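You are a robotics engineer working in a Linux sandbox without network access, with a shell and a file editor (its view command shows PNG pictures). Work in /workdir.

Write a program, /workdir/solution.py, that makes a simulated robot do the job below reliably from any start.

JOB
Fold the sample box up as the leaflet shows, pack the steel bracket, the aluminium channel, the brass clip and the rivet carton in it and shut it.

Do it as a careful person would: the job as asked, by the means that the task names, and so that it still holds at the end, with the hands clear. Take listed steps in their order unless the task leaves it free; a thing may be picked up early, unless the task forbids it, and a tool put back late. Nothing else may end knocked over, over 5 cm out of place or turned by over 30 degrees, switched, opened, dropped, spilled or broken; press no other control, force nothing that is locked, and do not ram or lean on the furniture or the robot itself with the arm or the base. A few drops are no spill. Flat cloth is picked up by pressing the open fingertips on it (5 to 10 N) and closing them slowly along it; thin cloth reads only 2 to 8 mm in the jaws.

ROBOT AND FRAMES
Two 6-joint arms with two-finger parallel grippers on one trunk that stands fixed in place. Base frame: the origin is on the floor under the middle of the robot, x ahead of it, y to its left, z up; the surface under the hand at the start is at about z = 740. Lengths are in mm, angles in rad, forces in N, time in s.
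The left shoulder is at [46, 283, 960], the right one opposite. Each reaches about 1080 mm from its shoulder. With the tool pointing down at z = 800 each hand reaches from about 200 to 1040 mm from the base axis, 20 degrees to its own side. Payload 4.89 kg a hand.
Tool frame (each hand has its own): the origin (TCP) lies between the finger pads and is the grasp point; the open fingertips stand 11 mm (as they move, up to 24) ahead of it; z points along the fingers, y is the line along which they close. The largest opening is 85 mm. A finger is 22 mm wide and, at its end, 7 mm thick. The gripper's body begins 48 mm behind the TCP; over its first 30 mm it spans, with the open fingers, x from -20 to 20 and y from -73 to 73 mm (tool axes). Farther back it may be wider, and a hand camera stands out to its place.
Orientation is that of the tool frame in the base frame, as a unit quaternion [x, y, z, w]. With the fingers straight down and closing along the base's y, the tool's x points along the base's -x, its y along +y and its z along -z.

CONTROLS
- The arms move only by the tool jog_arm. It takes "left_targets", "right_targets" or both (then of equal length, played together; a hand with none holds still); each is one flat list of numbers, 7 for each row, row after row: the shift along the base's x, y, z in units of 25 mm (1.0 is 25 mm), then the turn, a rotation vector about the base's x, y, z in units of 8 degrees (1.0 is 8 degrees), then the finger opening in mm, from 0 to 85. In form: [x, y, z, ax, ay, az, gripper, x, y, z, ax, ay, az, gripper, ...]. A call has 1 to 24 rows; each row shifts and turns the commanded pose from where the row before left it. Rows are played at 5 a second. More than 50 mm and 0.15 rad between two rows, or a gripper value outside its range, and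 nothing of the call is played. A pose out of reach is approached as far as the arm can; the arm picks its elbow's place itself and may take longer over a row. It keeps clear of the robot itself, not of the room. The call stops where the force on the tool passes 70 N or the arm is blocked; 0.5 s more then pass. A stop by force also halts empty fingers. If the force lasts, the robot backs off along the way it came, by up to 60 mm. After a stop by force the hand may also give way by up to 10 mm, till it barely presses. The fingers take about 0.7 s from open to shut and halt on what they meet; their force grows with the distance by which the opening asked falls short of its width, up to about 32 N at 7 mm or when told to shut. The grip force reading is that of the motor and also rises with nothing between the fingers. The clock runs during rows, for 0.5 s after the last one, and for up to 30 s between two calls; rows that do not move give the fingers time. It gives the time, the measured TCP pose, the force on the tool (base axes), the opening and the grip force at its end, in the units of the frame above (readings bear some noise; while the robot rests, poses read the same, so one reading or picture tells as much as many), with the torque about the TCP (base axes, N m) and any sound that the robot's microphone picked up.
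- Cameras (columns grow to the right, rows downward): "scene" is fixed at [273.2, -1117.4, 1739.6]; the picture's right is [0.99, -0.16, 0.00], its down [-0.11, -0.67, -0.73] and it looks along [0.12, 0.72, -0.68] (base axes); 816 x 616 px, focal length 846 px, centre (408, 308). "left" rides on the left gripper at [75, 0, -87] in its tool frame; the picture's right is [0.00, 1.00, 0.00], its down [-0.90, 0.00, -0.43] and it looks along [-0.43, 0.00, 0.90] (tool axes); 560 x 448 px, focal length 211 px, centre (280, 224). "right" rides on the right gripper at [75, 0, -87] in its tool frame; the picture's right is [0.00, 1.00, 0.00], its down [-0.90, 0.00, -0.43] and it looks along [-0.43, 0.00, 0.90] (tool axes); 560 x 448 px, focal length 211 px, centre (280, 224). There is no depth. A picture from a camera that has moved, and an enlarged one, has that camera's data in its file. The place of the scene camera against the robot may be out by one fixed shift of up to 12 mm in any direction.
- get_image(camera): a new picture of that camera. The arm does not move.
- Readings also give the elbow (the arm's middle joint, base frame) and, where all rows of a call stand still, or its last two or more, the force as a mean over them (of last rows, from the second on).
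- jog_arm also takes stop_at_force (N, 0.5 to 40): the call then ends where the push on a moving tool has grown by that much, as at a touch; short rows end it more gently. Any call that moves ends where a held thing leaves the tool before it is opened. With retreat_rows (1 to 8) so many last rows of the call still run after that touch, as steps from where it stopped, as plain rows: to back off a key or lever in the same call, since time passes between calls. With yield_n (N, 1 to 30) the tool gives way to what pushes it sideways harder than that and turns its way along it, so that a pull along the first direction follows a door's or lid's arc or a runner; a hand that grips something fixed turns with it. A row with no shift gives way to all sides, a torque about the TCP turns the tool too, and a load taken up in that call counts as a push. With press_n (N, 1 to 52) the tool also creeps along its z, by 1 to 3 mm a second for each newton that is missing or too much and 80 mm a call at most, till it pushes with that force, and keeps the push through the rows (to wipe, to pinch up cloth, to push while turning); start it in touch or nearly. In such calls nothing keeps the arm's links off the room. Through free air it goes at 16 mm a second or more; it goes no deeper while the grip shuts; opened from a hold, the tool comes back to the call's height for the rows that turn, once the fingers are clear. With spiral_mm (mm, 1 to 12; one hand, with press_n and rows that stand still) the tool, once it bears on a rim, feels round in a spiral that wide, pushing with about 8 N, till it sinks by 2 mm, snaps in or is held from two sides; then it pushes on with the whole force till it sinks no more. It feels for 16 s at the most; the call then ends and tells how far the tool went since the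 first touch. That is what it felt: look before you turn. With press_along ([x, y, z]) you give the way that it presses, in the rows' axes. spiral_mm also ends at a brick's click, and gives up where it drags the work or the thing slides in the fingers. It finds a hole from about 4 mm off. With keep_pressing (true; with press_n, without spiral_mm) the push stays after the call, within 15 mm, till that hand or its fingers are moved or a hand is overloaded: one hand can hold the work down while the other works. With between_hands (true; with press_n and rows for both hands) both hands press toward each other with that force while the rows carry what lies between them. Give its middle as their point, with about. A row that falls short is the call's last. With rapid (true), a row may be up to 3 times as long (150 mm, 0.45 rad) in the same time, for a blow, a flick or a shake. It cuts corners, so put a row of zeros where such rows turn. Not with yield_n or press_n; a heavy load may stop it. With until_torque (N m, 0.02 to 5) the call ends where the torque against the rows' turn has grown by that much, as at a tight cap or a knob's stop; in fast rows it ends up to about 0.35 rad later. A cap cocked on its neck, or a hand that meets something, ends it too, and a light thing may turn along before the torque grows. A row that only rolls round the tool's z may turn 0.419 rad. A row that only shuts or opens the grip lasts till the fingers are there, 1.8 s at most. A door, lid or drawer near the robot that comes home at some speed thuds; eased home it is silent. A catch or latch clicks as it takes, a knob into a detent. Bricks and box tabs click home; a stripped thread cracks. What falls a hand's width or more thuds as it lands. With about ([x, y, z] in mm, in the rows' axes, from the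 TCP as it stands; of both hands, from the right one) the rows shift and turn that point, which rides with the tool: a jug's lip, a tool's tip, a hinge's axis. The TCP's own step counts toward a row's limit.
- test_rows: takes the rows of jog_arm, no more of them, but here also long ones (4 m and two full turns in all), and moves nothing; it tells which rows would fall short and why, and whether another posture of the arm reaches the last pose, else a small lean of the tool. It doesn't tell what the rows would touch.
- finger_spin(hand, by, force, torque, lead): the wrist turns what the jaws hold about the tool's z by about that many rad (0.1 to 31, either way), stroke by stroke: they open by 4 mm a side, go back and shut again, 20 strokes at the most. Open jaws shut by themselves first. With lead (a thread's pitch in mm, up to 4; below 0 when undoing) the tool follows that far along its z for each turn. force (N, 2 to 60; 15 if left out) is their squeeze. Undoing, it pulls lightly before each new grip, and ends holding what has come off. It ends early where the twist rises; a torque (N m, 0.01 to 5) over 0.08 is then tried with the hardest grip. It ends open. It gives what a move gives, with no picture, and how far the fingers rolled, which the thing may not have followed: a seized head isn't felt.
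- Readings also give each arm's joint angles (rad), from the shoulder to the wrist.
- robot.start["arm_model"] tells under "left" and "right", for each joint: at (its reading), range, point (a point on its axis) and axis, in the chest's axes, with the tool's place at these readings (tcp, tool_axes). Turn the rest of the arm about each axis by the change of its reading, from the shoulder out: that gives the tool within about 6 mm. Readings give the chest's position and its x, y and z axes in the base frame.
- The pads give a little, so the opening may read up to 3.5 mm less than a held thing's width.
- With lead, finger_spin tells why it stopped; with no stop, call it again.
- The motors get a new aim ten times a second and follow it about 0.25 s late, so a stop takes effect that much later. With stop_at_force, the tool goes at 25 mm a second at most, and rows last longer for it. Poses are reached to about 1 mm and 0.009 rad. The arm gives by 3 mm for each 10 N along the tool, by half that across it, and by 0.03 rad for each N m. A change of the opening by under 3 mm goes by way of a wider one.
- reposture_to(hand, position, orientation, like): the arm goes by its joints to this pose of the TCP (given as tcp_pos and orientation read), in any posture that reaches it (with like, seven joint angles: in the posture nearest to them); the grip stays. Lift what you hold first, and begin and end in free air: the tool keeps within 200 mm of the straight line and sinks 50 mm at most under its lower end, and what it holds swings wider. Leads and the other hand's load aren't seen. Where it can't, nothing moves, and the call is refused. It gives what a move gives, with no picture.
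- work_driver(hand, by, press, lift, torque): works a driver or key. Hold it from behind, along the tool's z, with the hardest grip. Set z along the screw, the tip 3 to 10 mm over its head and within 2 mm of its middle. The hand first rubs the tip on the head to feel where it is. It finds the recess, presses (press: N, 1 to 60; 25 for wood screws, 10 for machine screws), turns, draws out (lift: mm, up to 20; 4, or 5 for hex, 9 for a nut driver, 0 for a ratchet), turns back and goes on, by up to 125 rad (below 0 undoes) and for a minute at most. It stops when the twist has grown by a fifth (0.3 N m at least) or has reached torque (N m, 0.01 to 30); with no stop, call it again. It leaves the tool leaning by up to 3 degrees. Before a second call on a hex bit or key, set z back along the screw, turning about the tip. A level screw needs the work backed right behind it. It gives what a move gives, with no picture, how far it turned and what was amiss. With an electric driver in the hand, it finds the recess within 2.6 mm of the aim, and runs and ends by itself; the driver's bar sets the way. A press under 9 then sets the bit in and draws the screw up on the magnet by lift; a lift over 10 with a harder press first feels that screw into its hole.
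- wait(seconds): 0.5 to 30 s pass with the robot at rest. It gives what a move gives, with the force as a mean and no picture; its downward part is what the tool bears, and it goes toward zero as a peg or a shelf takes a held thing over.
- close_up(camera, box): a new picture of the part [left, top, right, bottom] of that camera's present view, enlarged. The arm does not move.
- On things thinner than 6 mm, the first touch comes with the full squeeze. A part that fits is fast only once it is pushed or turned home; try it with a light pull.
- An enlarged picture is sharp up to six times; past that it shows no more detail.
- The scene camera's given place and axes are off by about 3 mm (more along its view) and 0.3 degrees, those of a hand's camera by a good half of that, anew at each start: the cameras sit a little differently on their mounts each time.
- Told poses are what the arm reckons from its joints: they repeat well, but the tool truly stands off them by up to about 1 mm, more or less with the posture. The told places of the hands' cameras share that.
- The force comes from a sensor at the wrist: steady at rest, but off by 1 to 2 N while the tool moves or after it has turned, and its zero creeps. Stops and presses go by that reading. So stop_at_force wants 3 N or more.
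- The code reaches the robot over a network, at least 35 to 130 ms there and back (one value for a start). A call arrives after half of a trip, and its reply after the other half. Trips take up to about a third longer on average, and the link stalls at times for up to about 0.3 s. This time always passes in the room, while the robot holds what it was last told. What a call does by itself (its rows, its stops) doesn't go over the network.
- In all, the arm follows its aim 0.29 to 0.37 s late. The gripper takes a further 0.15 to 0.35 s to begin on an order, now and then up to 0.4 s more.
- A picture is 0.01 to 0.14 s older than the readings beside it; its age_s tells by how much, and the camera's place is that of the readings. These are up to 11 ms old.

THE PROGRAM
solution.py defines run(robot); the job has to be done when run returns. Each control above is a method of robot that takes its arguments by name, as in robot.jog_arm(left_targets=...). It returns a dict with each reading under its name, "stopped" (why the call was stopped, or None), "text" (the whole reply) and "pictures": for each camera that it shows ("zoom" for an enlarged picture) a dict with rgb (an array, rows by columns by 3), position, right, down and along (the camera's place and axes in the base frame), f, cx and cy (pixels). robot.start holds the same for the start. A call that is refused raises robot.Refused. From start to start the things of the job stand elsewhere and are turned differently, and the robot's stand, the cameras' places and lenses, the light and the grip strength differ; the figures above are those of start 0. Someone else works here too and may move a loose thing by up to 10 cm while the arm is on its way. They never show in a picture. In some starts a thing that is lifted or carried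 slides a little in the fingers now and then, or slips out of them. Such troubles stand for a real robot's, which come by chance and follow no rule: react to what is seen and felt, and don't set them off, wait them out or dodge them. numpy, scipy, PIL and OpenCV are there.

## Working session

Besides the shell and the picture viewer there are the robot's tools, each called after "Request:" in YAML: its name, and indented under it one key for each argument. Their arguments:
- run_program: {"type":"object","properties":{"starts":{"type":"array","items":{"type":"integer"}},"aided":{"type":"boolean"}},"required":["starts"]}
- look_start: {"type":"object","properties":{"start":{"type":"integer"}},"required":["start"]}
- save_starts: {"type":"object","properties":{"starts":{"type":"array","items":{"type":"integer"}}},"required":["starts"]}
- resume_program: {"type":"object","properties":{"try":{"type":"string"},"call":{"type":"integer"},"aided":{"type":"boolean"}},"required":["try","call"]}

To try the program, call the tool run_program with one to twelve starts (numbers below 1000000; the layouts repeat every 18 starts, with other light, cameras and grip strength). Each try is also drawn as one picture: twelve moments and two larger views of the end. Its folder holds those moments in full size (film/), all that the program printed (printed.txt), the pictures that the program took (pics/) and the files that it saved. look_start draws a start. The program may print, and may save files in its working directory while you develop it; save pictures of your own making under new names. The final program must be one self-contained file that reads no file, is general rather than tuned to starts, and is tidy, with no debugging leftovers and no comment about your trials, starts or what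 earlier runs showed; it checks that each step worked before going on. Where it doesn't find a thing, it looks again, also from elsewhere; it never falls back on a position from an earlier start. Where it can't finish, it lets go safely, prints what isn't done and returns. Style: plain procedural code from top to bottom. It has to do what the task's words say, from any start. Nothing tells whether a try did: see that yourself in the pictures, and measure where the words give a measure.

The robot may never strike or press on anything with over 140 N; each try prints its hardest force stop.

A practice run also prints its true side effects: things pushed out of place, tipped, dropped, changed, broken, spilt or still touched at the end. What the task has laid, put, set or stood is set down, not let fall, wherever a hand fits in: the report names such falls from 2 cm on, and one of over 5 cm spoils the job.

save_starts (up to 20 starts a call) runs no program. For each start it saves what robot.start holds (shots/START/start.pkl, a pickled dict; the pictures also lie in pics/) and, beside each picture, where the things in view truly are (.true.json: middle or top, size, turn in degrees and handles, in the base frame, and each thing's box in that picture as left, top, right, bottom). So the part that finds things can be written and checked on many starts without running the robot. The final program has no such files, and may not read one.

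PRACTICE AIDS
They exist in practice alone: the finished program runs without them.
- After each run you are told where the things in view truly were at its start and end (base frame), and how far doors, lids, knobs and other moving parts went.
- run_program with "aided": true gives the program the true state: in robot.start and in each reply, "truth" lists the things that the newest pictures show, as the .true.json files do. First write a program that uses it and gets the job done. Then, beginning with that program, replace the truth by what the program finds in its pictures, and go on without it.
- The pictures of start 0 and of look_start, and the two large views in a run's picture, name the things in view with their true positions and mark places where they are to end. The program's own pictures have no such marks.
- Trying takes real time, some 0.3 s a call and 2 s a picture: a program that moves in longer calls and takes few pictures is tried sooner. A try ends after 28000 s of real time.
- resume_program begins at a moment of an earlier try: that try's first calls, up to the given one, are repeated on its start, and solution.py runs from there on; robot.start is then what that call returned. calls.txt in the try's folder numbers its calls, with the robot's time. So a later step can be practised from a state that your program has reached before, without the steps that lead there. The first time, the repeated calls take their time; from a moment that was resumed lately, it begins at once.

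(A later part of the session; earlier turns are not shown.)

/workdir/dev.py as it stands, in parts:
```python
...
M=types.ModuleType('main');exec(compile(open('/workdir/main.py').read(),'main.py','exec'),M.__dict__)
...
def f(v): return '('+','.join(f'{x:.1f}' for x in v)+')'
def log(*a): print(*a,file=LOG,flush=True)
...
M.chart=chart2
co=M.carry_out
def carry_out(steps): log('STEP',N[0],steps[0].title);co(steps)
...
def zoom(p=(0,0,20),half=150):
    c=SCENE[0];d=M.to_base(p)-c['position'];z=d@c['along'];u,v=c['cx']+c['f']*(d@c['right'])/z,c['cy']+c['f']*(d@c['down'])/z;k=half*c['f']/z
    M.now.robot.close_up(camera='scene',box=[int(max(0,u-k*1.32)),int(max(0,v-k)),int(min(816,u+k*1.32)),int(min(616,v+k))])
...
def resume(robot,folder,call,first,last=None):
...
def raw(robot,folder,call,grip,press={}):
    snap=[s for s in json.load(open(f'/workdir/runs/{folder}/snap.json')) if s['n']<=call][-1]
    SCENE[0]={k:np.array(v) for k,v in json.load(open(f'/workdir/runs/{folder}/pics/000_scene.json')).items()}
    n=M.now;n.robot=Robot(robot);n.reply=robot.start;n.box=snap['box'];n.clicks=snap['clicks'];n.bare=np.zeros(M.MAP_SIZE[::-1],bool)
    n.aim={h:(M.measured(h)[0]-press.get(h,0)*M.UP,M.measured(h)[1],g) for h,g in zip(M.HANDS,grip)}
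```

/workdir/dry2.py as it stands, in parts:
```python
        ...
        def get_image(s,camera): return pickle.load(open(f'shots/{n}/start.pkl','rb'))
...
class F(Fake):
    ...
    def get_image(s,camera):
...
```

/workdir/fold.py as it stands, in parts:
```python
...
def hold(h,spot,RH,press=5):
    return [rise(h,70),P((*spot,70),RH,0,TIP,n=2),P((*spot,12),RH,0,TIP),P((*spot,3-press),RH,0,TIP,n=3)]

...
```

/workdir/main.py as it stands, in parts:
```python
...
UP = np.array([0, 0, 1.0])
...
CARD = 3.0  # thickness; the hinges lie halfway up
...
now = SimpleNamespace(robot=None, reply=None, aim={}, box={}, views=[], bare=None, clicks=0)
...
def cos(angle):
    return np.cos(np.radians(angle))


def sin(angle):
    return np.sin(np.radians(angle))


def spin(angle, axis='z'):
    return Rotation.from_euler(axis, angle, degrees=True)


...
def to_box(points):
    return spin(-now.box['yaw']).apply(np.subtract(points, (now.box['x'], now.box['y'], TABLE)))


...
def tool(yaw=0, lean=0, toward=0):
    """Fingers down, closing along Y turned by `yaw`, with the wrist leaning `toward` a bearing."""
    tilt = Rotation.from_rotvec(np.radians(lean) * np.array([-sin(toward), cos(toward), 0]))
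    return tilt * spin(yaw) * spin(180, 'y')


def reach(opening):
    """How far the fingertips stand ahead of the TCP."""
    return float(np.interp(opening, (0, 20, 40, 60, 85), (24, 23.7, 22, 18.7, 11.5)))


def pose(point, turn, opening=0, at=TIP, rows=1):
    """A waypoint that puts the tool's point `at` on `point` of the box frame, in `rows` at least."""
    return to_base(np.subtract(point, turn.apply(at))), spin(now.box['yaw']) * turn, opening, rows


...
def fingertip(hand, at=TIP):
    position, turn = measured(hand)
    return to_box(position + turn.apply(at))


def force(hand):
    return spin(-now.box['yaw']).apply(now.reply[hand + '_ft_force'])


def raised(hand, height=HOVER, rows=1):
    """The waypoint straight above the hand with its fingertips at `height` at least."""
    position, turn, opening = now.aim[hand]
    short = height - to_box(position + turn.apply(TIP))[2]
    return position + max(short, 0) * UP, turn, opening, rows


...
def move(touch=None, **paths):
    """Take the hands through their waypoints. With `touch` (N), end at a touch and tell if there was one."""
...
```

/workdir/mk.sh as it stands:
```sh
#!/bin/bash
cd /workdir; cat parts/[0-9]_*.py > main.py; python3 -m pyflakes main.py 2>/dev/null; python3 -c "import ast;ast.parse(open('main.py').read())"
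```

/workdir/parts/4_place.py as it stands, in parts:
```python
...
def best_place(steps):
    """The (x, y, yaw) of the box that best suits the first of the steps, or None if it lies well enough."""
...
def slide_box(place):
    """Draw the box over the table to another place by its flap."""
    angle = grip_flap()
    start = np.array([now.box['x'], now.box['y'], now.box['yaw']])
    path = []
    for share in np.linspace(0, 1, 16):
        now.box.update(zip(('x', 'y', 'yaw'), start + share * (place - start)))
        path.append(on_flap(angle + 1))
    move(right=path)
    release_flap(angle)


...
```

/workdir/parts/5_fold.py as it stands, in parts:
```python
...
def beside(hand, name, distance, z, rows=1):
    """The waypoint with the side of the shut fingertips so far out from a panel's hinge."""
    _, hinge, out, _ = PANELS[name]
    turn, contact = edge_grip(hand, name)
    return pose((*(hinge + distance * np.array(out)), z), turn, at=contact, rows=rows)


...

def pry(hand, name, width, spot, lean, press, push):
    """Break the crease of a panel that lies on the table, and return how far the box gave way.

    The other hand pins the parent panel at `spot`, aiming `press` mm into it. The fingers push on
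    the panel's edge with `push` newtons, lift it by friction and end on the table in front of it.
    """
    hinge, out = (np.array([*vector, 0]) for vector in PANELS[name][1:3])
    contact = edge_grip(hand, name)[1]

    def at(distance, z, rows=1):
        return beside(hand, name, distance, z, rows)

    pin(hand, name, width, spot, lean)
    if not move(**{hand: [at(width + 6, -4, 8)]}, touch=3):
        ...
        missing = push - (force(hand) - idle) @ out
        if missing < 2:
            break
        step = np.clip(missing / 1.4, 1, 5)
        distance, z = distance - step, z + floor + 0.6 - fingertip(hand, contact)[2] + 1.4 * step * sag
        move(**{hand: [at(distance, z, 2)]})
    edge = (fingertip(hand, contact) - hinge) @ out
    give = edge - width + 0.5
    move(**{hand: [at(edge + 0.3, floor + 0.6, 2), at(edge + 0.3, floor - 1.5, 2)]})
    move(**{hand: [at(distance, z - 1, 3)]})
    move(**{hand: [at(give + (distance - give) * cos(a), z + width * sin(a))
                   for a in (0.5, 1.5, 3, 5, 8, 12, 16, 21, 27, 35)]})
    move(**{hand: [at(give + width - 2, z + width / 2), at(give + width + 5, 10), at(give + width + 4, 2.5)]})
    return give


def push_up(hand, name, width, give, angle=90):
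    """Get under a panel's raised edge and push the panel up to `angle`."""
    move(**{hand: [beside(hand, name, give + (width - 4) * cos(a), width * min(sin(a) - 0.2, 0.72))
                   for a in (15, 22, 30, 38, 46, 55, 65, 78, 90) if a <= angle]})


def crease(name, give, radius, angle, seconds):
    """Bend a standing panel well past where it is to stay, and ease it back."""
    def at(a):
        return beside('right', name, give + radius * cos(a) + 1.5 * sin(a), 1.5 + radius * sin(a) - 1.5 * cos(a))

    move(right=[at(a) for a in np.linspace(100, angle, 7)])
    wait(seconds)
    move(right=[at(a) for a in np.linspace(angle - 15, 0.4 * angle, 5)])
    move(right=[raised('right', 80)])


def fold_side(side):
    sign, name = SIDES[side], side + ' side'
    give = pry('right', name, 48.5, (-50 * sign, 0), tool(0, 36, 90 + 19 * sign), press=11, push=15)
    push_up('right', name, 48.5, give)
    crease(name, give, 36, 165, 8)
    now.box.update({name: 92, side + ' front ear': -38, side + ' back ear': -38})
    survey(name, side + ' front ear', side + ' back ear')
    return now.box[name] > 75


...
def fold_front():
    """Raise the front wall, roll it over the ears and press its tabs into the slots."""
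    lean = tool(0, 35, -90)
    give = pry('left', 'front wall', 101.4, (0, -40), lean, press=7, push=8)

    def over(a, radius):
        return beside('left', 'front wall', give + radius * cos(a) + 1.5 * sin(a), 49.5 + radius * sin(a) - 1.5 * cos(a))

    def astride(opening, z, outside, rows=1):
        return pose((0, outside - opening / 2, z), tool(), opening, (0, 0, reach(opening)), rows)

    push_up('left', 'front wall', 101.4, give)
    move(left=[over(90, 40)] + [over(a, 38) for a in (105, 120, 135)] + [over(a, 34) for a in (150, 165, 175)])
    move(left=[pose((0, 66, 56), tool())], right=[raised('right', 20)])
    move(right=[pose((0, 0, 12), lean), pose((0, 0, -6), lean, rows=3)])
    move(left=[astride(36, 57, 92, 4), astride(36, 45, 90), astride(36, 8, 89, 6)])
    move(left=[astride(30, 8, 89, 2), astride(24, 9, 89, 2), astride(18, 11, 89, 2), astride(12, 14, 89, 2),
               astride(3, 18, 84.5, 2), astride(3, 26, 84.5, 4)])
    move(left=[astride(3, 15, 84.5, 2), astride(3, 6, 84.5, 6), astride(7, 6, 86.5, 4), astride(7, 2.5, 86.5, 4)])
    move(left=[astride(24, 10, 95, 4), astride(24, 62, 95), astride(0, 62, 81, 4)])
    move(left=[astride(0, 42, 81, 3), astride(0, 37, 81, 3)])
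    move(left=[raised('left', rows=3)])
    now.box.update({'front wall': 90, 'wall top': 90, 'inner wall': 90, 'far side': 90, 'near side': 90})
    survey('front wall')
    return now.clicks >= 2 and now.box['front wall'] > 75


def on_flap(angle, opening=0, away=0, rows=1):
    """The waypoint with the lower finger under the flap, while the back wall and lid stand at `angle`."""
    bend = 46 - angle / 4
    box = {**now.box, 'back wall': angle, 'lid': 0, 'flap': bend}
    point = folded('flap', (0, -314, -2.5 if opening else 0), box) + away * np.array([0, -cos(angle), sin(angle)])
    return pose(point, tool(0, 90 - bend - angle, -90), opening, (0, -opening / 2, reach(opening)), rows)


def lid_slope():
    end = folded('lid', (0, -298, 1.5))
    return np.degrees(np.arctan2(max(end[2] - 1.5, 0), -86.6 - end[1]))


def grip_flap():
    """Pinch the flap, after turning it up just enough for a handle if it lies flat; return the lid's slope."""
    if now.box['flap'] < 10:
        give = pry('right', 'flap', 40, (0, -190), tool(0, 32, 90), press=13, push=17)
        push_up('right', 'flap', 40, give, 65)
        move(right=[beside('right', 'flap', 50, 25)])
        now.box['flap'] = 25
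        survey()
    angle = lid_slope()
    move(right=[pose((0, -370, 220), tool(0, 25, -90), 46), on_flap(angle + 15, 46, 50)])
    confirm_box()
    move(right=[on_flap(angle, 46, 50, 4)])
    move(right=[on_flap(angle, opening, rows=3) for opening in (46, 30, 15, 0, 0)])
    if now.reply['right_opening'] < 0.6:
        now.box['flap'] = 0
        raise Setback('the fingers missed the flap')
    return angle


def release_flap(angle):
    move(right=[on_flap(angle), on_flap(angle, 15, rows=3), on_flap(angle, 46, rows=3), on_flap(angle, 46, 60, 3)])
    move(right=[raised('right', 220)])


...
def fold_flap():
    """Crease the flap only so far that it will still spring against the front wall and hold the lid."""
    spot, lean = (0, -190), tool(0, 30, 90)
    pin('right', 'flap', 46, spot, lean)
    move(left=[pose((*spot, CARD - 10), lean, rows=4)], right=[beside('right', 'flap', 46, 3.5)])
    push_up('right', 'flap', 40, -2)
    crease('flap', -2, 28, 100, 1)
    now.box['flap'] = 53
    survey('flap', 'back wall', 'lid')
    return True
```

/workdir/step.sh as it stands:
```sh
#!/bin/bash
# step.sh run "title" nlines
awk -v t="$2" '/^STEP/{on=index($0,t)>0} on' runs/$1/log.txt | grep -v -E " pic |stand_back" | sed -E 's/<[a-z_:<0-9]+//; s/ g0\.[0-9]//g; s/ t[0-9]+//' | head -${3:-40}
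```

Request:
run_program:
  starts: [17,3]
  aided: true

```text
start 17: the program ran to its end; ended at 175 s after 95 calls; force stops 0; side effects: none; picture: runs/037_start17/film.png
truly, at the start (base frame, mm): sample box middle [482.0, -190.0, 741.0], turned -179.0 degrees; steel bracket middle [505.0, 73.0, 749.0], turned -89.0 degrees; sample box inside top [482.0, -192.0, 743.0], turned -179.0 degrees; aluminium channel middle [327.0, 33.0, 749.0], turned 9.0 degrees; brass clip middle [500.0, 164.0, 749.0], turned -98.0 degrees; rivet carton middle [412.0, 135.0, 749.0], turned 113.0 degrees; sample box left lid wing middle [581.0, -408.0, 741.0], turned to 0.0 degrees (shut 90.0, open 0.0); sample box left back ear middle [589.0, -299.0, 741.0], turned to 0.0 degrees (shut 90.0, open 0.0); sample box lid middle [485.0, -406.0, 741.0], turned to 0.0 degrees (shut 90.0, open 0.0); sample box back wall middle [483.0, -301.0, 741.0], turned to -0.0 degrees (shut 90.0, open 0.0); sample box lid flap middle [486.0, -507.0, 741.0], turned to 0.0 degrees (shut 90.0, open 0.0); sample box left side middle [588.0, -189.0, 741.0], turned to 0.0 degrees (shut 90.0, open 0.0); sample box right lid wing middle [389.0, -411.0, 741.0], turned to 0.0 degrees (shut 90.0, open 0.0); sample box right back ear middle [378.0, -302.0, 741.0], turned to 0.0 degrees (shut 90.0, open 0.0); box leaflet middle [837.0, -92.0, 873.0], turned -89.0 degrees; sample box inner wall middle [480.0, -25.0, 741.0], turned to 0.0 degrees (shut 90.0, open 0.0)
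truly, at the end (base frame, mm): sample box middle [486.0, -191.0, 741.0], turned -179.0 degrees; steel bracket middle [505.0, 73.0, 749.0], turned -89.0 degrees; sample box inside top [486.0, -193.0, 743.0], turned -179.0 degrees; aluminium channel middle [327.0, 33.0, 749.0], turned 9.0 degrees; brass clip middle [500.0, 164.0, 749.0], turned -98.0 degrees; rivet carton middle [412.0, 135.0, 749.0], turned 113.0 degrees; sample box left front ear middle [538.0, -109.0, 767.0], turned to 93.7 degrees (shut 90.0, open 0.0); sample box right front ear middle [432.0, -110.0, 766.0], turned to 93.1 degrees (shut 90.0, open 0.0); sample box front wall middle [484.0, -80.0, 742.0], turned to 0.7 degrees (shut 90.0, open 0.0); sample box wall top middle [483.0, -53.0, 742.0], turned to -0.6 degrees (shut 90.0, open 0.0); sample box lid middle [491.0, -407.0, 742.0], turned to -0.0 degrees (shut 90.0, open 0.0); sample box inner wall middle [483.0, -26.0, 742.0], turned to -0.7 degrees (shut 90.0, open 0.0); sample box left lid wing middle [586.0, -408.0, 742.0], turned to 0.0 degrees (shut 90.0, open 0.0); sample box left side middle [569.0, -189.0, 766.0], turned to 86.2 degrees (shut 90.0, open 0.0); sample box left back ear middle [588.0, -293.0, 764.0], turned to -37.4 degrees (shut 90.0, open 0.0); sample box lid flap middle [493.0, -508.0, 741.0], turned to 0.0 degrees (shut 90.0, open 0.0)
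truly, parts that move: sample box left lid wing turns from 90 (shut) to 0 (open) degrees: 0 at the start, 0 to 0 on the way, 0 at the end; sample box left back ear turns from 90 (shut) to 0 (open) degrees: 0 at the start, -68.7 to 0 on the way, -37.4 at the end; sample box lid turns from 90 (shut) to 0 (open) degrees: 0 at the start, -0.3 to 0 on the way, -0 at the end; sample box back wall turns from 90 (shut) to 0 (open) degrees: -0 at the start, -0 to 0.3 on the way, 0.1 at the end; sample box lid flap turns from 90 (shut) to 0 (open) degrees: 0 at the start, 0 to 0 on the way, 0 at the end; sample box left side turns from 90 (shut) to 0 (open) degrees: 0 at the start, 0 to 157.7 on the way, 86.2 at the end; sample box right lid wing turns from 90 (shut) to 0 (open) degrees: 0 at the start, 0 to 0 on the way, 0 at the end; sample box right back ear turns from 90 (shut) to 0 (open) degrees: 0 at the start, -71.2 to 0.1 on the way, -39.4 at the end
Could not fold and lock the front wall yet.
Stopped: could not fold and lock the front wall. Not done: fold and lock the front wall, fold in the far back ear, fold in the near back ear, fold up the back wall, fold in the far wing, fold in the near wing, fold in the flap

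start 3: the program ran to its end; ended at 262 s after 145 calls; force stops 0; side effects: none; picture: runs/037_start3/film.png
truly, at the start (base frame, mm): sample box middle [493.0, -188.0, 741.0], turned 157.0 degrees; steel bracket middle [405.0, 54.0, 749.0], turned -130.0 degrees; sample box inside top [492.0, -189.0, 743.0], turned 157.0 degrees; aluminium channel middle [357.0, 146.0, 749.0], turned 73.0 degrees; brass clip middle [326.0, 68.0, 749.0], turned -175.0 degrees; rivet carton middle [597.0, 30.0, 749.0], turned 66.0 degrees; box leaflet middle [815.0, -306.0, 873.0], turned -92.0 degrees; sample box left side middle [590.0, -230.0, 741.0], turned to 0.0 degrees (shut 90.0, open 0.0); sample box left back ear middle [546.0, -331.0, 741.0], turned to 0.0 degrees (shut 90.0, open 0.0); sample box left front ear middle [634.0, -127.0, 741.0], turned to -0.0 degrees (shut 90.0, open 0.0); sample box back wall middle [449.0, -289.0, 741.0], turned to -0.0 degrees (shut 90.0, open 0.0); sample box front wall middle [537.0, -86.0, 741.0], turned to -0.0 degrees (shut 90.0, open 0.0); sample box left lid wing middle [493.0, -427.0, 741.0], turned to 0.0 degrees (shut 90.0, open 0.0); sample box wall top middle [548.0, -61.0, 741.0], turned to -0.0 degrees (shut 90.0, open 0.0); sample box inner wall middle [559.0, -36.0, 741.0], turned to 0.0 degrees (shut 90.0, open 0.0); sample box lid middle [407.0, -386.0, 741.0], turned to 0.0 degrees (shut 90.0, open 0.0)
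truly, at the end (base frame, mm): sample box middle [469.0, -165.0, 741.0], turned 177.0 degrees; steel bracket middle [403.0, 59.0, 749.0], turned -136.0 degrees; sample box inside top [469.0, -166.0, 743.0], turned 177.0 degrees; aluminium channel middle [357.0, 146.0, 749.0], turned 73.0 degrees; brass clip middle [326.0, 68.0, 749.0], turned -175.0 degrees; rivet carton middle [597.0, 30.0, 749.0], turned 66.0 degrees; sample box left front ear middle [527.0, -87.0, 767.0], turned to 95.0 degrees (shut 90.0, open 0.0); sample box right front ear middle [419.0, -81.0, 767.0], turned to 94.8 degrees (shut 90.0, open 0.0); sample box front wall middle [475.0, -54.0, 742.0], turned to 0.7 degrees (shut 90.0, open 0.0); sample box lid middle [458.0, -381.0, 742.0], turned to -0.1 degrees (shut 90.0, open 0.0); sample box wall top middle [476.0, -27.0, 742.0], turned to -0.7 degrees (shut 90.0, open 0.0); sample box left lid wing middle [553.0, -389.0, 742.0], turned to 0.1 degrees (shut 90.0, open 0.0); sample box inner wall middle [477.0, 0.0, 742.0], turned to -0.7 degrees (shut 90.0, open 0.0); sample box lid flap middle [453.0, -479.0, 751.0], turned to 30.1 degrees (shut 90.0, open 0.0); sample box left side middle [552.0, -169.0, 766.0], turned to 87.0 degrees (shut 90.0, open 0.0); sample box left back ear middle [562.0, -274.0, 765.0], turned to -36.9 degrees (shut 90.0, open 0.0)
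truly, parts that move: sample box left side turns from 90 (shut) to 0 (open) degrees: 0 at the start, 0 to 157.6 on the way, 87 at the end; sample box left back ear turns from 90 (shut) to 0 (open) degrees: 0 at the start, -68.3 to 0 on the way, -36.9 at the end; sample box left front ear turns from 90 (shut) to 0 (open) degrees: -0 at the start, -68.3 to 168.4 on the way, 95 at the end; sample box back wall turns from 90 (shut) to 0 (open) degrees: -0 at the start, -0.1 to 0.3 on the way, 0.1 at the end; sample box front wall turns from 90 (shut) to 0 (open) degrees: -0 at the start, -0 to 0.9 on the way, 0.7 at the end; sample box left lid wing turns from 90 (shut) to 0 (open) degrees: 0 at the start, 0 to 0.2 on the way, 0.1 at the end; sample box wall top turns from 90 (shut) to 0 (open) degrees: -0 at the start, -0.8 to -0 on the way, -0.7 at the end; sample box inner wall turns from 90 (shut) to 0 (open) degrees: 0 at the start, -0.8 to 0 on the way, -0.7 at the end
Could not fold and lock the front wall yet.
Stopped: could not fold and lock the front wall. Not done: fold and lock the front wall, fold in the far back ear, fold in the near back ear, fold up the back wall, fold in the far wing, fold in the near wing, fold in the flap
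```

```bash
cd /workdir; ./step.sh 037_start17 "front wall" 14 | tail -8;./step.sh 037_start3 "front wall" 40 | grep -A3 pry | head -9;  grep -E "SURVEY|STEP|slide_box.*grip|^[0-9]* t[0-9]* (grip_flap|slide_box)" runs/037_start3/log.txt | cut -c1-150
```

```text
77 pry:469 l(-0.2,201.6,0.6) e(-0.2,0.6,0.1) F(0.3,0.1,0.4) r(-0.7,-40.5,4.0) e(-0.7,-0.7,7.8) F(-7.8,0.9,24.7)
78 pry:476 l(0.1,197.3,0.8) e(-0.0,5.0,0.1) F(-0.1,14.0,0.9)
79 pry:486 l(0.1,197.7,-0.6) e(0.1,0.2,1.4) F(0.5,1.3,2.7)
80 pry:487 l(-0.2,197.1,-0.5) e(-0.2,4.8,-0.2) F(1.2,13.9,2.5)
81 pry:488 l(-0.6,174.7,59.1) e(-0.6,0.1,0.2) F(0.2,-0.0,-0.4)
82 pry:490 l(-0.1,202.7,2.5) e(-0.1,0.9,0.0) F(0.3,-0.1,0.0)
83 push_up:496 l(-0.5,96.7,73.3) e(-0.4,0.2,0.3) F(0.1,-0.4,1.0)
84 fold_front:561 l(-0.5,62.4,54.2) e(-0.4,-0.2,0.2) F(0.0,0.2,0.4)
126 pry:466 l(0.5,204.3,-0.1) e(0.6,0.4,3.9) F(0.1,0.0,0.1)
127 pry:469 l(-0.5,200.8,0.8) e(-0.5,-0.2,-0.1) F(-0.0,0.3,0.2) r(-0.4,-39.2,4.3) e(-0.5,0.6,8.1) F(-6.6,3.4,25.3)
128 pry:476 l(0.0,197.0,1.2) e(-0.0,4.7,0.1) F(1.0,12.3,0.3)
129 pry:486 l(-0.4,197.0,-0.3) e(-0.5,-0.3,1.3) F(-0.2,1.3,4.6)
130 pry:487 l(-0.3,196.8,-0.2) e(-0.4,4.5,-0.3) F(0.1,14.3,1.9)
131 pry:488 l(-0.8,174.7,59.6) e(-0.9,0.0,0.4) F(0.1,0.6,0.3)
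132 pry:490 l(-1.0,201.6,2.5) e(-1.1,0.0,0.0) F(0.0,0.0,0.6)
133 push_up:496 l(-1.2,96.0,72.5) e(-1.3,-0.2,-0.5) F(0.1,0.8,-0.1)
134 fold_front:561 l(-0.9,61.7,54.0) e(-1.0,-0.7,0.0) F(0.3,0.3,0.4)
SURVEY 4 box(495,-190,-23.5) err(1.8,-2.2,-0.5) tilt0 
SURVEY 7 box(493,-190,-23.0) err(-0.2,-2.2,-0.0) tilt0 
STEP 7 fold up the far side
21 t30 grip_flap:594<slide_box:398<make_room:413 r(-0.8,-357.4,24.7) e(-0.7,0.6,-0.3) F(0.1,0.4,0.0) g0.0
SURVEY 24 box(494,-190,-23.0) err(0.3,-1.7,-0.0) tilt0 flap:25/31
25 t38 grip_flap:598<slide_box:398<make_room:413 r(0.1,-330.2,89.8) e(-0.0,-0.0,-0.6) F(-1.8,1.3,-1.0) g46.3
28 t40 grip_flap:600<slide_box:398<make_room:413 r(-1.0,-343.6,24.3) e(-1.1,-0.2,0.3) F(-2.8,1.7,-0.9) g46.3
29 t43 grip_flap:601<slide_box:398<make_room:413 r(-0.5,-310.0,12.9) e(-0.5,0.1,0.9) F(-1.4,3.6,4.2) g6.0
30 t47 slide_box:404<make_room:413 r(-1.0,-310.5,17.5) e(-1.0,-0.5,1.6) F(-4.6,1.5,6.0) g4.7
SURVEY 35 box(490,-171,3.1) err(1.5,-2.7,0.2) tilt0 flap:25/30
SURVEY 55 box(489,-171,3.1) err(1.0,-2.7,0.2) tilt0 flap:25/30
STEP 55 fold up the near side
SURVEY 76 box(492,-171,3.3) err(2.5,-2.7,0.3) tilt0 flap:25/30
STEP 76 fold in the far front ear
77 t135 grip_flap:598<slide_box:398<make_room:413 r(0.6,-329.8,90.7) e(0.7,0.3,0.2) F(-0.2,0.3,-0.6) g46.3
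80 t137 grip_flap:600<slide_box:398<make_room:413 r(-0.6,-343.2,24.4) e(-0.6,0.1,0.3) F(-0.4,0.2,-1.0) g46.3
81 t141 grip_flap:601<slide_box:398<make_room:413 r(-0.3,-308.9,13.3) e(-0.2,1.2,1.2) F(-1.7,1.8,4.2) g6.0
82 t145 slide_box:404<make_room:413 r(0.1,-309.4,17.2) e(0.0,0.5,1.3) F(1.5,1.1,5.6) g4.7
SURVEY 87 box(480,-169,0.0) err(2.0,-2.7,0.0) tilt0 flap:25/31
88 t155 grip_flap:598<slide_box:398<make_room:413 r(-0.8,-328.8,90.0) e(-0.8,1.3,-0.4) F(-0.1,-0.1,-0.6) g46.0
91 t157 grip_flap:600<slide_box:398<make_room:413 r(-0.7,-342.2,24.2) e(-0.6,1.2,0.2) F(-0.5,0.1,-0.8) g46.0
92 t160 grip_flap:601<slide_box:398<make_room:413 r(-1.1,-308.2,13.1) e(-1.0,1.8,1.0) F(-0.3,2.0,3.8) g6.0
93 t164 slide_box:404<make_room:413 r(0.7,-308.6,16.5) e(0.7,1.3,0.6) F(1.9,0.9,3.5) g4.7
SURVEY 98 box(469,-165,-2.7) err(2.0,-2.2,0.3) tilt0 flap:25/31
SURVEY 109 box(468,-165,-2.7) err(-0.0,-2.2,0.3) tilt0 flap:25/31
STEP 109 fold in the near front ear
SURVEY 120 box(469,-165,-2.7) err(1.0,-2.2,0.3) tilt0 flap:25/31 near side:90/94
STEP 120 fold and lock the front wall
SURVEY 145 box(470,-165,-2.7) err(1.5,-0.2,0.3) tilt0 flap:25/31
```

```bash
cd /workdir && cat > solution.py <<'E'
import sys; sys.path.insert(0,'/workdir')
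from dev import *
def run(robot):
    raw(robot,'037_start17',77,(0,0),{'right':8})
    at=lambda d,z,n=1:M.beside('left','front wall',d,z,n)
    def st(tag):
        M.now.robot.get_image(camera='left')
        print(tag,f(M.fingertip('left')),f(M.force('left')),[T['sample box '+k]['now'] for k in ('front wall','wall top','inner wall')],T['sample box']['centre'])
    for d,calls in ((95.4,[[1.6,3.3,6,9.5]]),(95.4,[[.5,1,1.5,2,2.5,3,3.5,4,5,6,7,8,9.5]]),(97.5,[[1.6,3.3,6,9.5]]),(95.4,[[1.6],[3.3],[6],[9.5]]),(93,[[1.6,3.3,6,9.5]])):
        M.move(left=[at(104,1,2),at(101.5,0.5),at(101,-2,2)])
        M.move(left=[at(d,-0.3,3)]);st(f'load {d}')
        for c in calls: M.move(left=[at(d,z) for z in c]);st('  lift')
        M.move(left=[at(105,12),at(105,20),at(90,20),at(90,1.5,3),at(90,10),at(50,10),at(50,1.5,2),at(50,10),at(105,10)])
E
```

```text
(no output)
```

Request:
resume_program:
  try: "037_start17"
  call: 77
  aided: true

```text
start 17: the program ran to its end; ended at 180 s after 36 calls; force stops 0; side effects: sample box is still touched; picture: runs/038_start17/film.png
truly, at the start (base frame, mm): sample box middle [482.0, -190.0, 741.0], turned -179.0 degrees; steel bracket middle [505.0, 73.0, 749.0], turned -89.0 degrees; sample box inside top [482.0, -192.0, 743.0], turned -179.0 degrees; aluminium channel middle [327.0, 33.0, 749.0], turned 9.0 degrees; brass clip middle [500.0, 164.0, 749.0], turned -98.0 degrees; rivet carton middle [412.0, 135.0, 749.0], turned 113.0 degrees; sample box left lid wing middle [581.0, -408.0, 741.0], turned to 0.0 degrees (shut 90.0, open 0.0); sample box left back ear middle [589.0, -299.0, 741.0], turned to 0.0 degrees (shut 90.0, open 0.0); sample box lid middle [485.0, -406.0, 741.0], turned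 to 0.0 degrees (shut 90.0, open 0.0); sample box back wall middle [483.0, -301.0, 741.0], turned to -0.0 degrees (shut 90.0, open 0.0); sample box lid flap middle [486.0, -507.0, 741.0], turned to 0.0 degrees (shut 90.0, open 0.0); sample box left side middle [588.0, -189.0, 741.0], turned to 0.0 degrees (shut 90.0, open 0.0); sample box right lid wing middle [389.0, -411.0, 741.0], turned to 0.0 degrees (shut 90.0, open 0.0); sample box right back ear middle [378.0, -302.0, 741.0], turned to 0.0 degrees (shut 90.0, open 0.0); box leaflet middle [837.0, -92.0, 873.0], turned -89.0 degrees; sample box inner wall middle [480.0, -25.0, 741.0], turned to 0.0 degrees (shut 90.0, open 0.0)
truly, at the end (base frame, mm): sample box middle [486.0, -193.0, 741.0], turned -178.0 degrees; steel bracket middle [505.0, 73.0, 749.0], turned -89.0 degrees; sample box inside top [486.0, -195.0, 743.0], turned -178.0 degrees; aluminium channel middle [327.0, 33.0, 749.0], turned 9.0 degrees; brass clip middle [500.0, 164.0, 749.0], turned -98.0 degrees; rivet carton middle [412.0, 135.0, 749.0], turned 113.0 degrees; sample box inner wall middle [482.0, -28.0, 743.0], turned to 0.8 degrees (shut 90.0, open 0.0); sample box back wall middle [489.0, -304.0, 741.0], turned to 0.2 degrees (shut 90.0, open 0.0); sample box wall top middle [483.0, -55.0, 742.0], turned to 0.7 degrees (shut 90.0, open 0.0); sample box right side middle [405.0, -195.0, 766.0], turned to 89.2 degrees (shut 90.0, open 0.0); sample box front wall middle [483.0, -82.0, 742.0], turned to 0.5 degrees (shut 90.0, open 0.0); sample box left side middle [569.0, -191.0, 766.0], turned to 86.1 degrees (shut 90.0, open 0.0); sample box right back ear middle [390.0, -300.0, 765.0], turned to -39.4 degrees (shut 90.0, open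 0.0); sample box left back ear middle [589.0, -295.0, 764.0], turned to -37.4 degrees (shut 90.0, open 0.0); sample box left front ear middle [538.0, -111.0, 767.0], turned to 93.7 degrees (shut 90.0, open 0.0); sample box right front ear middle [431.0, -113.0, 766.0], turned to 93.1 degrees (shut 90.0, open 0.0)
truly, parts that move: sample box left lid wing turns from 90 (shut) to 0 (open) degrees: 0 at the start, 0 to 0 on the way, 0 at the end; sample box left back ear turns from 90 (shut) to 0 (open) degrees: 0 at the start, -68.7 to 0 on the way, -37.4 at the end; sample box lid turns from 90 (shut) to 0 (open) degrees: 0 at the start, -0.3 to 0 on the way, -0.1 at the end; sample box back wall turns from 90 (shut) to 0 (open) degrees: -0 at the start, -0 to 0.3 on the way, 0.2 at the end; sample box lid flap turns from 90 (shut) to 0 (open) degrees: 0 at the start, 0 to 0 on the way, 0 at the end; sample box left side turns from 90 (shut) to 0 (open) degrees: 0 at the start, 0 to 157.7 on the way, 86.1 at the end; sample box right lid wing turns from 90 (shut) to 0 (open) degrees: 0 at the start, 0 to 0 on the way, 0 at the end; sample box right back ear turns from 90 (shut) to 0 (open) degrees: 0 at the start, -71.2 to 0.1 on the way, -39.4 at the end
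load 95.4 (-0.1,197.0,-0.2) (1.4,15.1,2.0) [-0.0, -0.0, 0.0] [485.0, -192.0, 741.0]
  lift (-0.0,196.1,8.5) (0.8,11.7,0.2) [2.0, 3.3, 2.9] [486.0, -192.0, 741.0]
load 95.4 (0.8,196.6,-0.4) (-0.4,12.4,1.0) [-0.0, 0.6, 0.7] [486.0, -192.0, 741.0]
  lift (0.6,195.6,9.0) (1.6,9.6,0.1) [3.4, 3.0, 2.6] [486.0, -193.0, 741.0]
load 97.5 (0.7,196.4,-0.3) (0.6,7.5,0.2) [0.2, 0.7, 0.8] [486.0, -192.0, 741.0]
  lift (0.6,196.0,8.6) (1.6,6.5,-0.5) [3.9, 2.4, 1.9] [486.0, -192.0, 741.0]
load 95.4 (0.6,196.5,-0.5) (1.7,12.4,0.3) [0.2, 0.9, 1.0] [486.0, -192.0, 741.0]
  lift (0.6,196.5,1.9) (1.5,12.2,-0.1) [1.4, 0.9, 1.0] [486.0, -193.0, 741.0]
  lift (0.2,196.1,2.9) (-0.1,13.1,-0.1) [2.0, 0.9, 1.0] [486.0, -193.0, 741.0]
  lift (0.5,195.8,6.1) (1.6,9.8,-0.5) [3.2, 1.9, 1.4] [486.0, -193.0, 741.0]
  lift (0.5,195.4,9.3) (1.2,9.0,0.1) [3.8, 3.2, 2.7] [486.0, -193.0, 741.0]
load 93 (0.1,195.6,-0.6) (0.5,17.0,1.2) [-0.0, 0.8, 1.0] [486.0, -193.0, 741.0]
  lift (0.4,194.3,9.2) (0.2,15.2,0.6) [2.3, 4.4, 4.1] [486.0, -194.0, 741.0]
```

```bash
cd /workdir && python3 - <<'E'
s=open('parts/5_fold.py').read()
a=s.index("    move(**{hand: [at(edge + 0.3, floor + 0.6, 2)");b=s.index("def crease")
s=s[:a]+'''
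    def arc(angles):
        return [at(give + (distance - give) * cos(a), z + width * sin(a)) for a in angles]

    for top in strokes:
        move(**{hand: [at(edge + 0.3, floor + 0.6, 2), at(edge + 0.3, floor - 1.5, 2)]})
        move(**{hand: [at(distance, z - 1, 3)]})
        move(**{hand: arc(a for a in (0.5, 1.5, 3, 5, 8, 12, 16, 21, 27, 35) if a <= top)})
        if top < strokes[-1]:
            move(**{hand: arc(np.linspace(top, 2.5, 6)) + [at(edge + 1.5, z + width * sin(2), 3)]})
    return give


def push_up(name, width, give, angle=90):
    """Get well under a panel's raised edge and push the panel up to `angle`."""
    def at(distance, z):
        return beside('right', name, give + distance, z)

    move(right=[at(width - 2, width / 2), at(width + 5, 10), at(width + 4, 2.5)])
    move(right=[at((width - 4) * cos(a), width * min(sin(a) - 0.2, 0.72))
                for a in (15, 22, 30, 38, 46, 55, 65, 78, 90) if a <= angle])


'''+s[b:]
s=s.replace("def pry(hand, name, width, spot, lean, press, push):","def pry(hand, name, width, spot, lean, press, push, strokes=(35,)):")
s=s.replace("""    the panel's edge with `push` newtons, lift it by friction and end on the table in front of it.
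""","""    the panel's edge with `push` newtons and lift it by friction, to each angle of `strokes` in
    turn. A short first stroke leaves the edge proud of the table, which gives the next a surer hold.
""")
s=s.replace("push_up('right', ","push_up(")
s=s.replace("press=7, push=8)","press=7, push=8, strokes=(8, 35))")
s=s.replace("    push_up('left', 'front wall', 101.4, give)\n","    move(left=[beside('left', 'front wall', give + 95 * cos(a), 3 + 95 * sin(a)) for a in (45, 55, 65, 78)])\n")
s=s.replace("""    move(left=[pose((*spot, CARD - 10), lean, rows=4)], right=[beside('right', 'flap', 46, 3.5)])
""","""    move(left=[pose((*spot, CARD - 10), lean, rows=4)])
""")
open('parts/5_fold.py','w').write(s)
s=open('dev.py').read()
s=s.replace("co=M.carry_out","bp=M.best_place\ndef best_place(s):\n    p=bp(s)\n    if p is not None: log('PLAN',f(p))\n    return p\nM.best_place=best_place\nco=M.carry_out")
open('dev.py','w').write(s)
E
./mk.sh; sed -n '/^29 /,/^35 /p' runs/037_start3/log.txt | cut -c1-220
cat > solution.py <<'E'
import sys; sys.path.insert(0,'/workdir')
from dev import *
def run(robot):
    raw(robot,'037_start3',28,(85,46))
    def st(tag):
        M.zoom((0,-310,15),60)
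        print(tag,f(M.fingertip('right')),f(M.force('right')),M.now.reply['right_opening'],[T.get('sample box '+k,{}).get('now') for k in ('back wall','lid','lid flap')],f(M.to_box(T['sample box lid']['centre'])))
    st('0')
    for g in (46,30,15,0):
        M.move(right=[M.on_flap(0,g,rows=3)]);st(g)
    M.move(right=[M.on_flap(1,0,rows=3)]);st('up')
    for g,a in ((0,0),(15,0),(46,0),(46,60)):
        M.move(right=[M.on_flap(0,g,a,rows=3)]);st(g)
E
```

```text
29 t43 grip_flap:601<slide_box:398<make_room:413 r(-0.5,-310.0,12.9) e(-0.5,0.1,0.9) F(-1.4,3.6,4.2) g6.0
30 t47 slide_box:404<make_room:413 r(-1.0,-310.5,17.5) e(-1.0,-0.5,1.6) F(-4.6,1.5,6.0) g4.7
31 t50 release_flap:609<slide_box:405<make_room:413 r(-1.2,-354.1,23.9) e(-1.2,-0.7,-0.1) F(-1.9,3.2,-1.6) g46.0
32 t51 release_flap:610<slide_box:405<make_room:413 r(-1.0,-354.2,219.4) e(-1.0,-0.7,-0.5) F(-2.1,2.4,-1.7) g46.0
33 t54 stand_back:303<survey:319<make_room:414 l(40.6,120.0,226.3) e(0.6,0.1,0.3) F(-0.2,0.1,0.3) g85.3 r(39.1,-230.3,225.8) e(-0.9,-0.2,-0.2) F(-1.6,2.7,-0.1) g84.8
34 pic left survey:320<make_room:414
   T  flap=30;
35 pic right survey:320<make_room:414
```

Request:
resume_program:
  try: "037_start3"
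  call: 28
  aided: true

```text
start 3: the program ran to its end; ended at 52 s after 19 calls; force stops 0; side effects: none; picture: runs/039_start3/film.png
truly, at the start (base frame, mm): sample box middle [493.0, -188.0, 741.0], turned 157.0 degrees; steel bracket middle [405.0, 54.0, 749.0], turned -130.0 degrees; sample box inside top [492.0, -189.0, 743.0], turned 157.0 degrees; aluminium channel middle [357.0, 146.0, 749.0], turned 73.0 degrees; brass clip middle [326.0, 68.0, 749.0], turned -175.0 degrees; rivet carton middle [597.0, 30.0, 749.0], turned 66.0 degrees; box leaflet middle [815.0, -306.0, 873.0], turned -92.0 degrees; sample box left side middle [590.0, -230.0, 741.0], turned to 0.0 degrees (shut 90.0, open 0.0); sample box left back ear middle [546.0, -331.0, 741.0], turned to 0.0 degrees (shut 90.0, open 0.0); sample box left front ear middle [634.0, -127.0, 741.0], turned to -0.0 degrees (shut 90.0, open 0.0); sample box back wall middle [449.0, -289.0, 741.0], turned to -0.0 degrees (shut 90.0, open 0.0); sample box front wall middle [537.0, -86.0, 741.0], turned to -0.0 degrees (shut 90.0, open 0.0); sample box left lid wing middle [493.0, -427.0, 741.0], turned to 0.0 degrees (shut 90.0, open 0.0); sample box wall top middle [548.0, -61.0, 741.0], turned to -0.0 degrees (shut 90.0, open 0.0); sample box inner wall middle [559.0, -36.0, 741.0], turned to 0.0 degrees (shut 90.0, open 0.0); sample box lid middle [407.0, -386.0, 741.0], turned to 0.0 degrees (shut 90.0, open 0.0)
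truly, at the end (base frame, mm): sample box middle [501.0, -169.0, 742.0], turned 157.0 degrees; steel bracket middle [405.0, 54.0, 749.0], turned -130.0 degrees; sample box inside top [501.0, -171.0, 743.0], turned 157.0 degrees; aluminium channel middle [357.0, 146.0, 749.0], turned 73.0 degrees; brass clip middle [326.0, 68.0, 749.0], turned -175.0 degrees; rivet carton middle [597.0, 30.0, 749.0], turned 66.0 degrees; sample box lid flap middle [378.0, -458.0, 752.0], turned to 31.4 degrees (shut 90.0, open 0.0); sample box lid middle [416.0, -368.0, 741.0], turned to 0.0 degrees (shut 90.0, open 0.0); sample box left lid wing middle [503.0, -409.0, 742.0], turned to 0.2 degrees (shut 90.0, open 0.0); sample box right lid wing middle [327.0, -334.0, 742.0], turned to 0.2 degrees (shut 90.0, open 0.0); sample box front wall middle [545.0, -68.0, 742.0], turned to 0.0 degrees (shut 90.0, open 0.0); sample box wall top middle [556.0, -42.0, 742.0], turned to -0.0 degrees (shut 90.0, open 0.0); sample box left front ear middle [643.0, -108.0, 742.0], turned to 0.0 degrees (shut 90.0, open 0.0); sample box inner wall middle [566.0, -18.0, 742.0], turned to -0.0 degrees (shut 90.0, open 0.0); sample box left side middle [599.0, -211.0, 742.0], turned to 0.0 degrees (shut 90.0, open 0.0); sample box back wall middle [458.0, -271.0, 742.0], turned to -0.0 degrees (shut 90.0, open 0.0)
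truly, parts that move: sample box left side turns from 90 (shut) to 0 (open) degrees: 0 at the start, 0 to 0 on the way, 0 at the end; sample box left back ear turns from 90 (shut) to 0 (open) degrees: 0 at the start, 0 to 0 on the way, 0 at the end; sample box left front ear turns from 90 (shut) to 0 (open) degrees: -0 at the start, -0 to -0 on the way, 0 at the end; sample box back wall turns from 90 (shut) to 0 (open) degrees: -0 at the start, -0.1 to -0 on the way, -0 at the end; sample box front wall turns from 90 (shut) to 0 (open) degrees: -0 at the start, -0 to -0 on the way, 0 at the end; sample box left lid wing turns from 90 (shut) to 0 (open) degrees: 0 at the start, 0 to 0.2 on the way, 0.2 at the end; sample box wall top turns from 90 (shut) to 0 (open) degrees: -0 at the start, -0 to -0 on the way, -0 at the end; sample box inner wall turns from 90 (shut) to 0 (open) degrees: 0 at the start, 0 to 0 on the way, -0 at the end
0 (-1.0,-343.5,24.0) (-2.8,1.7,-0.9) 46.3 [-0.0, 0.0, 31.2] (-2.6,-214.4,1.0)
46 (0.8,-293.0,23.2) (-2.4,1.5,-1.5) 46.3 [-0.0, 0.1, 31.2] (-2.6,-206.8,2.0)
30 (0.7,-300.1,19.9) (-2.1,1.8,-0.9) 30.4 [-0.0, 0.0, 31.2] (-1.9,-203.2,1.0)
15 (0.7,-306.7,14.9) (-1.9,1.8,-1.4) 15.1 [-0.0, 0.0, 31.2] (-2.3,-202.3,1.0)
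0 (0.6,-310.1,13.6) (-2.0,4.6,5.8) 5.7 [-0.0, -0.0, 30.6] (-1.5,-204.1,1.0)
up (0.7,-309.1,16.9) (-1.9,3.1,2.5) 4.4 [-0.0, -0.0, 37.3] (-2.1,-205.5,1.0)
0 (0.8,-311.5,14.6) (-3.9,0.2,9.2) 5.2 [-0.0, -0.0, 32.6] (-2.1,-205.5,1.0)
15 (0.6,-306.1,15.2) (-1.8,1.4,-1.7) 14.8 [-0.0, -0.0, 31.4] (-2.1,-205.5,1.0)
46 (1.3,-293.8,23.3) (-1.9,1.1,-1.3) 46.0 [-0.0, 0.0, 31.4] (-2.3,-194.7,1.0)
46 (0.7,-353.5,23.7) (-1.9,1.7,-1.2) 46.0 [-0.0, 0.0, 31.4] (-2.3,-194.7,1.0)
```

```bash
cd /workdir && python3 - <<'E'
s=open('parts/5_fold.py').read()
a=s.index("    bend = 46 - angle / 4");b=s.index("def lid_slope")
s=s[:a]+'''    point = spin(-angle, 'x').apply((0, -229 - opening / 15 - away, 7.5 if opening else 11)) + (0, -86.6, 1.5)
    return pose(point, tool(0, 50 - 0.85 * angle, -90), opening, (0, -opening / 2, reach(opening)), rows)


'''+s[b:]
s=s.replace("    move(right=[on_flap(angle, opening, rows=3) for opening in (46, 30, 15, 0, 0)])","    move(right=[on_flap(angle, 46, rows=4)] + [on_flap(angle, opening) for opening in range(42, 5, -4)])\n    move(right=[on_flap(angle, rows=5)])")
a=s.index("    move(right=[on_flap(angle), on_flap(angle, 15");b=s.index("    move(right=[raised('right', 220)])")
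s=s[:a]+'''    position, turn, _, _ = on_flap(angle)
    move(right=[on_flap(angle), (position, turn, 16, 4), (position - turn.apply(40 * UP), turn, 24, 3)])
'''+s[b:]
s=s.replace("now.box['flap'] = 25","now.box['flap'] = 30")
open('parts/5_fold.py','w').write(s)
s=open('parts/4_place.py').read()
s=s.replace("    release_flap(angle)","    release_flap(angle + 0.5)").replace("on_flap(angle + 1)","on_flap(angle + 0.5)")
open('parts/4_place.py','w').write(s)
E
./mk.sh
cat > solution.py <<'E'
import sys; sys.path.insert(0,'/workdir')
from dev import *
M.ATTEMPTS=1
def run(robot): resume(robot,'037_start3',118,4)
E
```

```text
(no output)
```

Request:
resume_program:
  try: "037_start3"
  call: 118
  aided: true

```text
start 3: the program ran to its end; ended at 433 s after 125 calls; force stops 0; side effects: none; picture: runs/040_start3/film.png
truly, at the start (base frame, mm): sample box middle [493.0, -188.0, 741.0], turned 157.0 degrees; steel bracket middle [405.0, 54.0, 749.0], turned -130.0 degrees; sample box inside top [492.0, -189.0, 743.0], turned 157.0 degrees; aluminium channel middle [357.0, 146.0, 749.0], turned 73.0 degrees; brass clip middle [326.0, 68.0, 749.0], turned -175.0 degrees; rivet carton middle [597.0, 30.0, 749.0], turned 66.0 degrees; box leaflet middle [815.0, -306.0, 873.0], turned -92.0 degrees; sample box left side middle [590.0, -230.0, 741.0], turned to 0.0 degrees (shut 90.0, open 0.0); sample box left back ear middle [546.0, -331.0, 741.0], turned to 0.0 degrees (shut 90.0, open 0.0); sample box left front ear middle [634.0, -127.0, 741.0], turned to -0.0 degrees (shut 90.0, open 0.0); sample box back wall middle [449.0, -289.0, 741.0], turned to -0.0 degrees (shut 90.0, open 0.0); sample box front wall middle [537.0, -86.0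, 741.0], turned to -0.0 degrees (shut 90.0, open 0.0); sample box left lid wing middle [493.0, -427.0, 741.0], turned to 0.0 degrees (shut 90.0, open 0.0); sample box wall top middle [548.0, -61.0, 741.0], turned to -0.0 degrees (shut 90.0, open 0.0); sample box inner wall middle [559.0, -36.0, 741.0], turned to 0.0 degrees (shut 90.0, open 0.0); sample box lid middle [407.0, -386.0, 741.0], turned to 0.0 degrees (shut 90.0, open 0.0)
truly, at the end (base frame, mm): sample box middle [476.0, -161.0, 741.0], turned 177.0 degrees; steel bracket middle [403.0, 59.0, 749.0], turned -136.0 degrees; sample box inside top [476.0, -163.0, 743.0], turned 177.0 degrees; aluminium channel middle [357.0, 146.0, 749.0], turned 73.0 degrees; brass clip middle [326.0, 68.0, 749.0], turned -175.0 degrees; rivet carton middle [597.0, 30.0, 749.0], turned 66.0 degrees; sample box lid flap middle [461.0, -457.0, 815.0], turned to 56.4 degrees (shut 90.0, open 0.0); sample box left lid wing middle [541.0, -375.0, 793.0], turned to 94.4 degrees (shut 90.0, open 0.0); sample box wall top middle [480.0, -78.0, 789.0], turned to 94.0 degrees (shut 90.0, open 0.0); sample box lid middle [466.0, -373.0, 774.0], turned to 2.0 degrees (shut 90.0, open 0.0); sample box right lid wing middle [391.0, -367.0, 793.0], turned to 97.0 degrees (shut 90.0, open 0.0); sample box front wall middle [480.0, -74.0, 766.0], turned to 89.4 degrees (shut 90.0, open 0.0); sample box inner wall middle [480.0, -82.0, 765.0], turned to 85.1 degrees (shut 90.0, open 0.0); sample box right front ear middle [428.0, -75.0, 765.0], turned to 89.6 degrees (shut 90.0, open 0.0); sample box left side middle [557.0, -165.0, 766.0], turned to 90.2 degrees (shut 90.0, open 0.0); sample box left back ear middle [526.0, -245.0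, 765.0], turned to 95.1 degrees (shut 90.0, open 0.0)
truly, parts that move: sample box left side turns from 90 (shut) to 0 (open) degrees: 0 at the start, 0 to 157.6 on the way, 90.2 at the end; sample box left back ear turns from 90 (shut) to 0 (open) degrees: 0 at the start, -68.3 to 169.1 on the way, 95.1 at the end; sample box left front ear turns from 90 (shut) to 0 (open) degrees: -0 at the start, -68.3 to 168.4 on the way, 89.6 at the end; sample box back wall turns from 90 (shut) to 0 (open) degrees: -0 at the start, -0.1 to 77.9 on the way, 12.4 at the end; sample box front wall turns from 90 (shut) to 0 (open) degrees: -0 at the start, -0 to 90.7 on the way, 89.4 at the end; sample box left lid wing turns from 90 (shut) to 0 (open) degrees: 0 at the start, 0 to 168.4 on the way, 94.4 at the end; sample box wall top turns from 90 (shut) to 0 (open) degrees: -0 at the start, -0 to 97.7 on the way, 94 at the end; sample box inner wall turns from 90 (shut) to 0 (open) degrees: 0 at the start, 0 to 107 on the way, 85.1 at the end
The box is folded, packed and shut.
```

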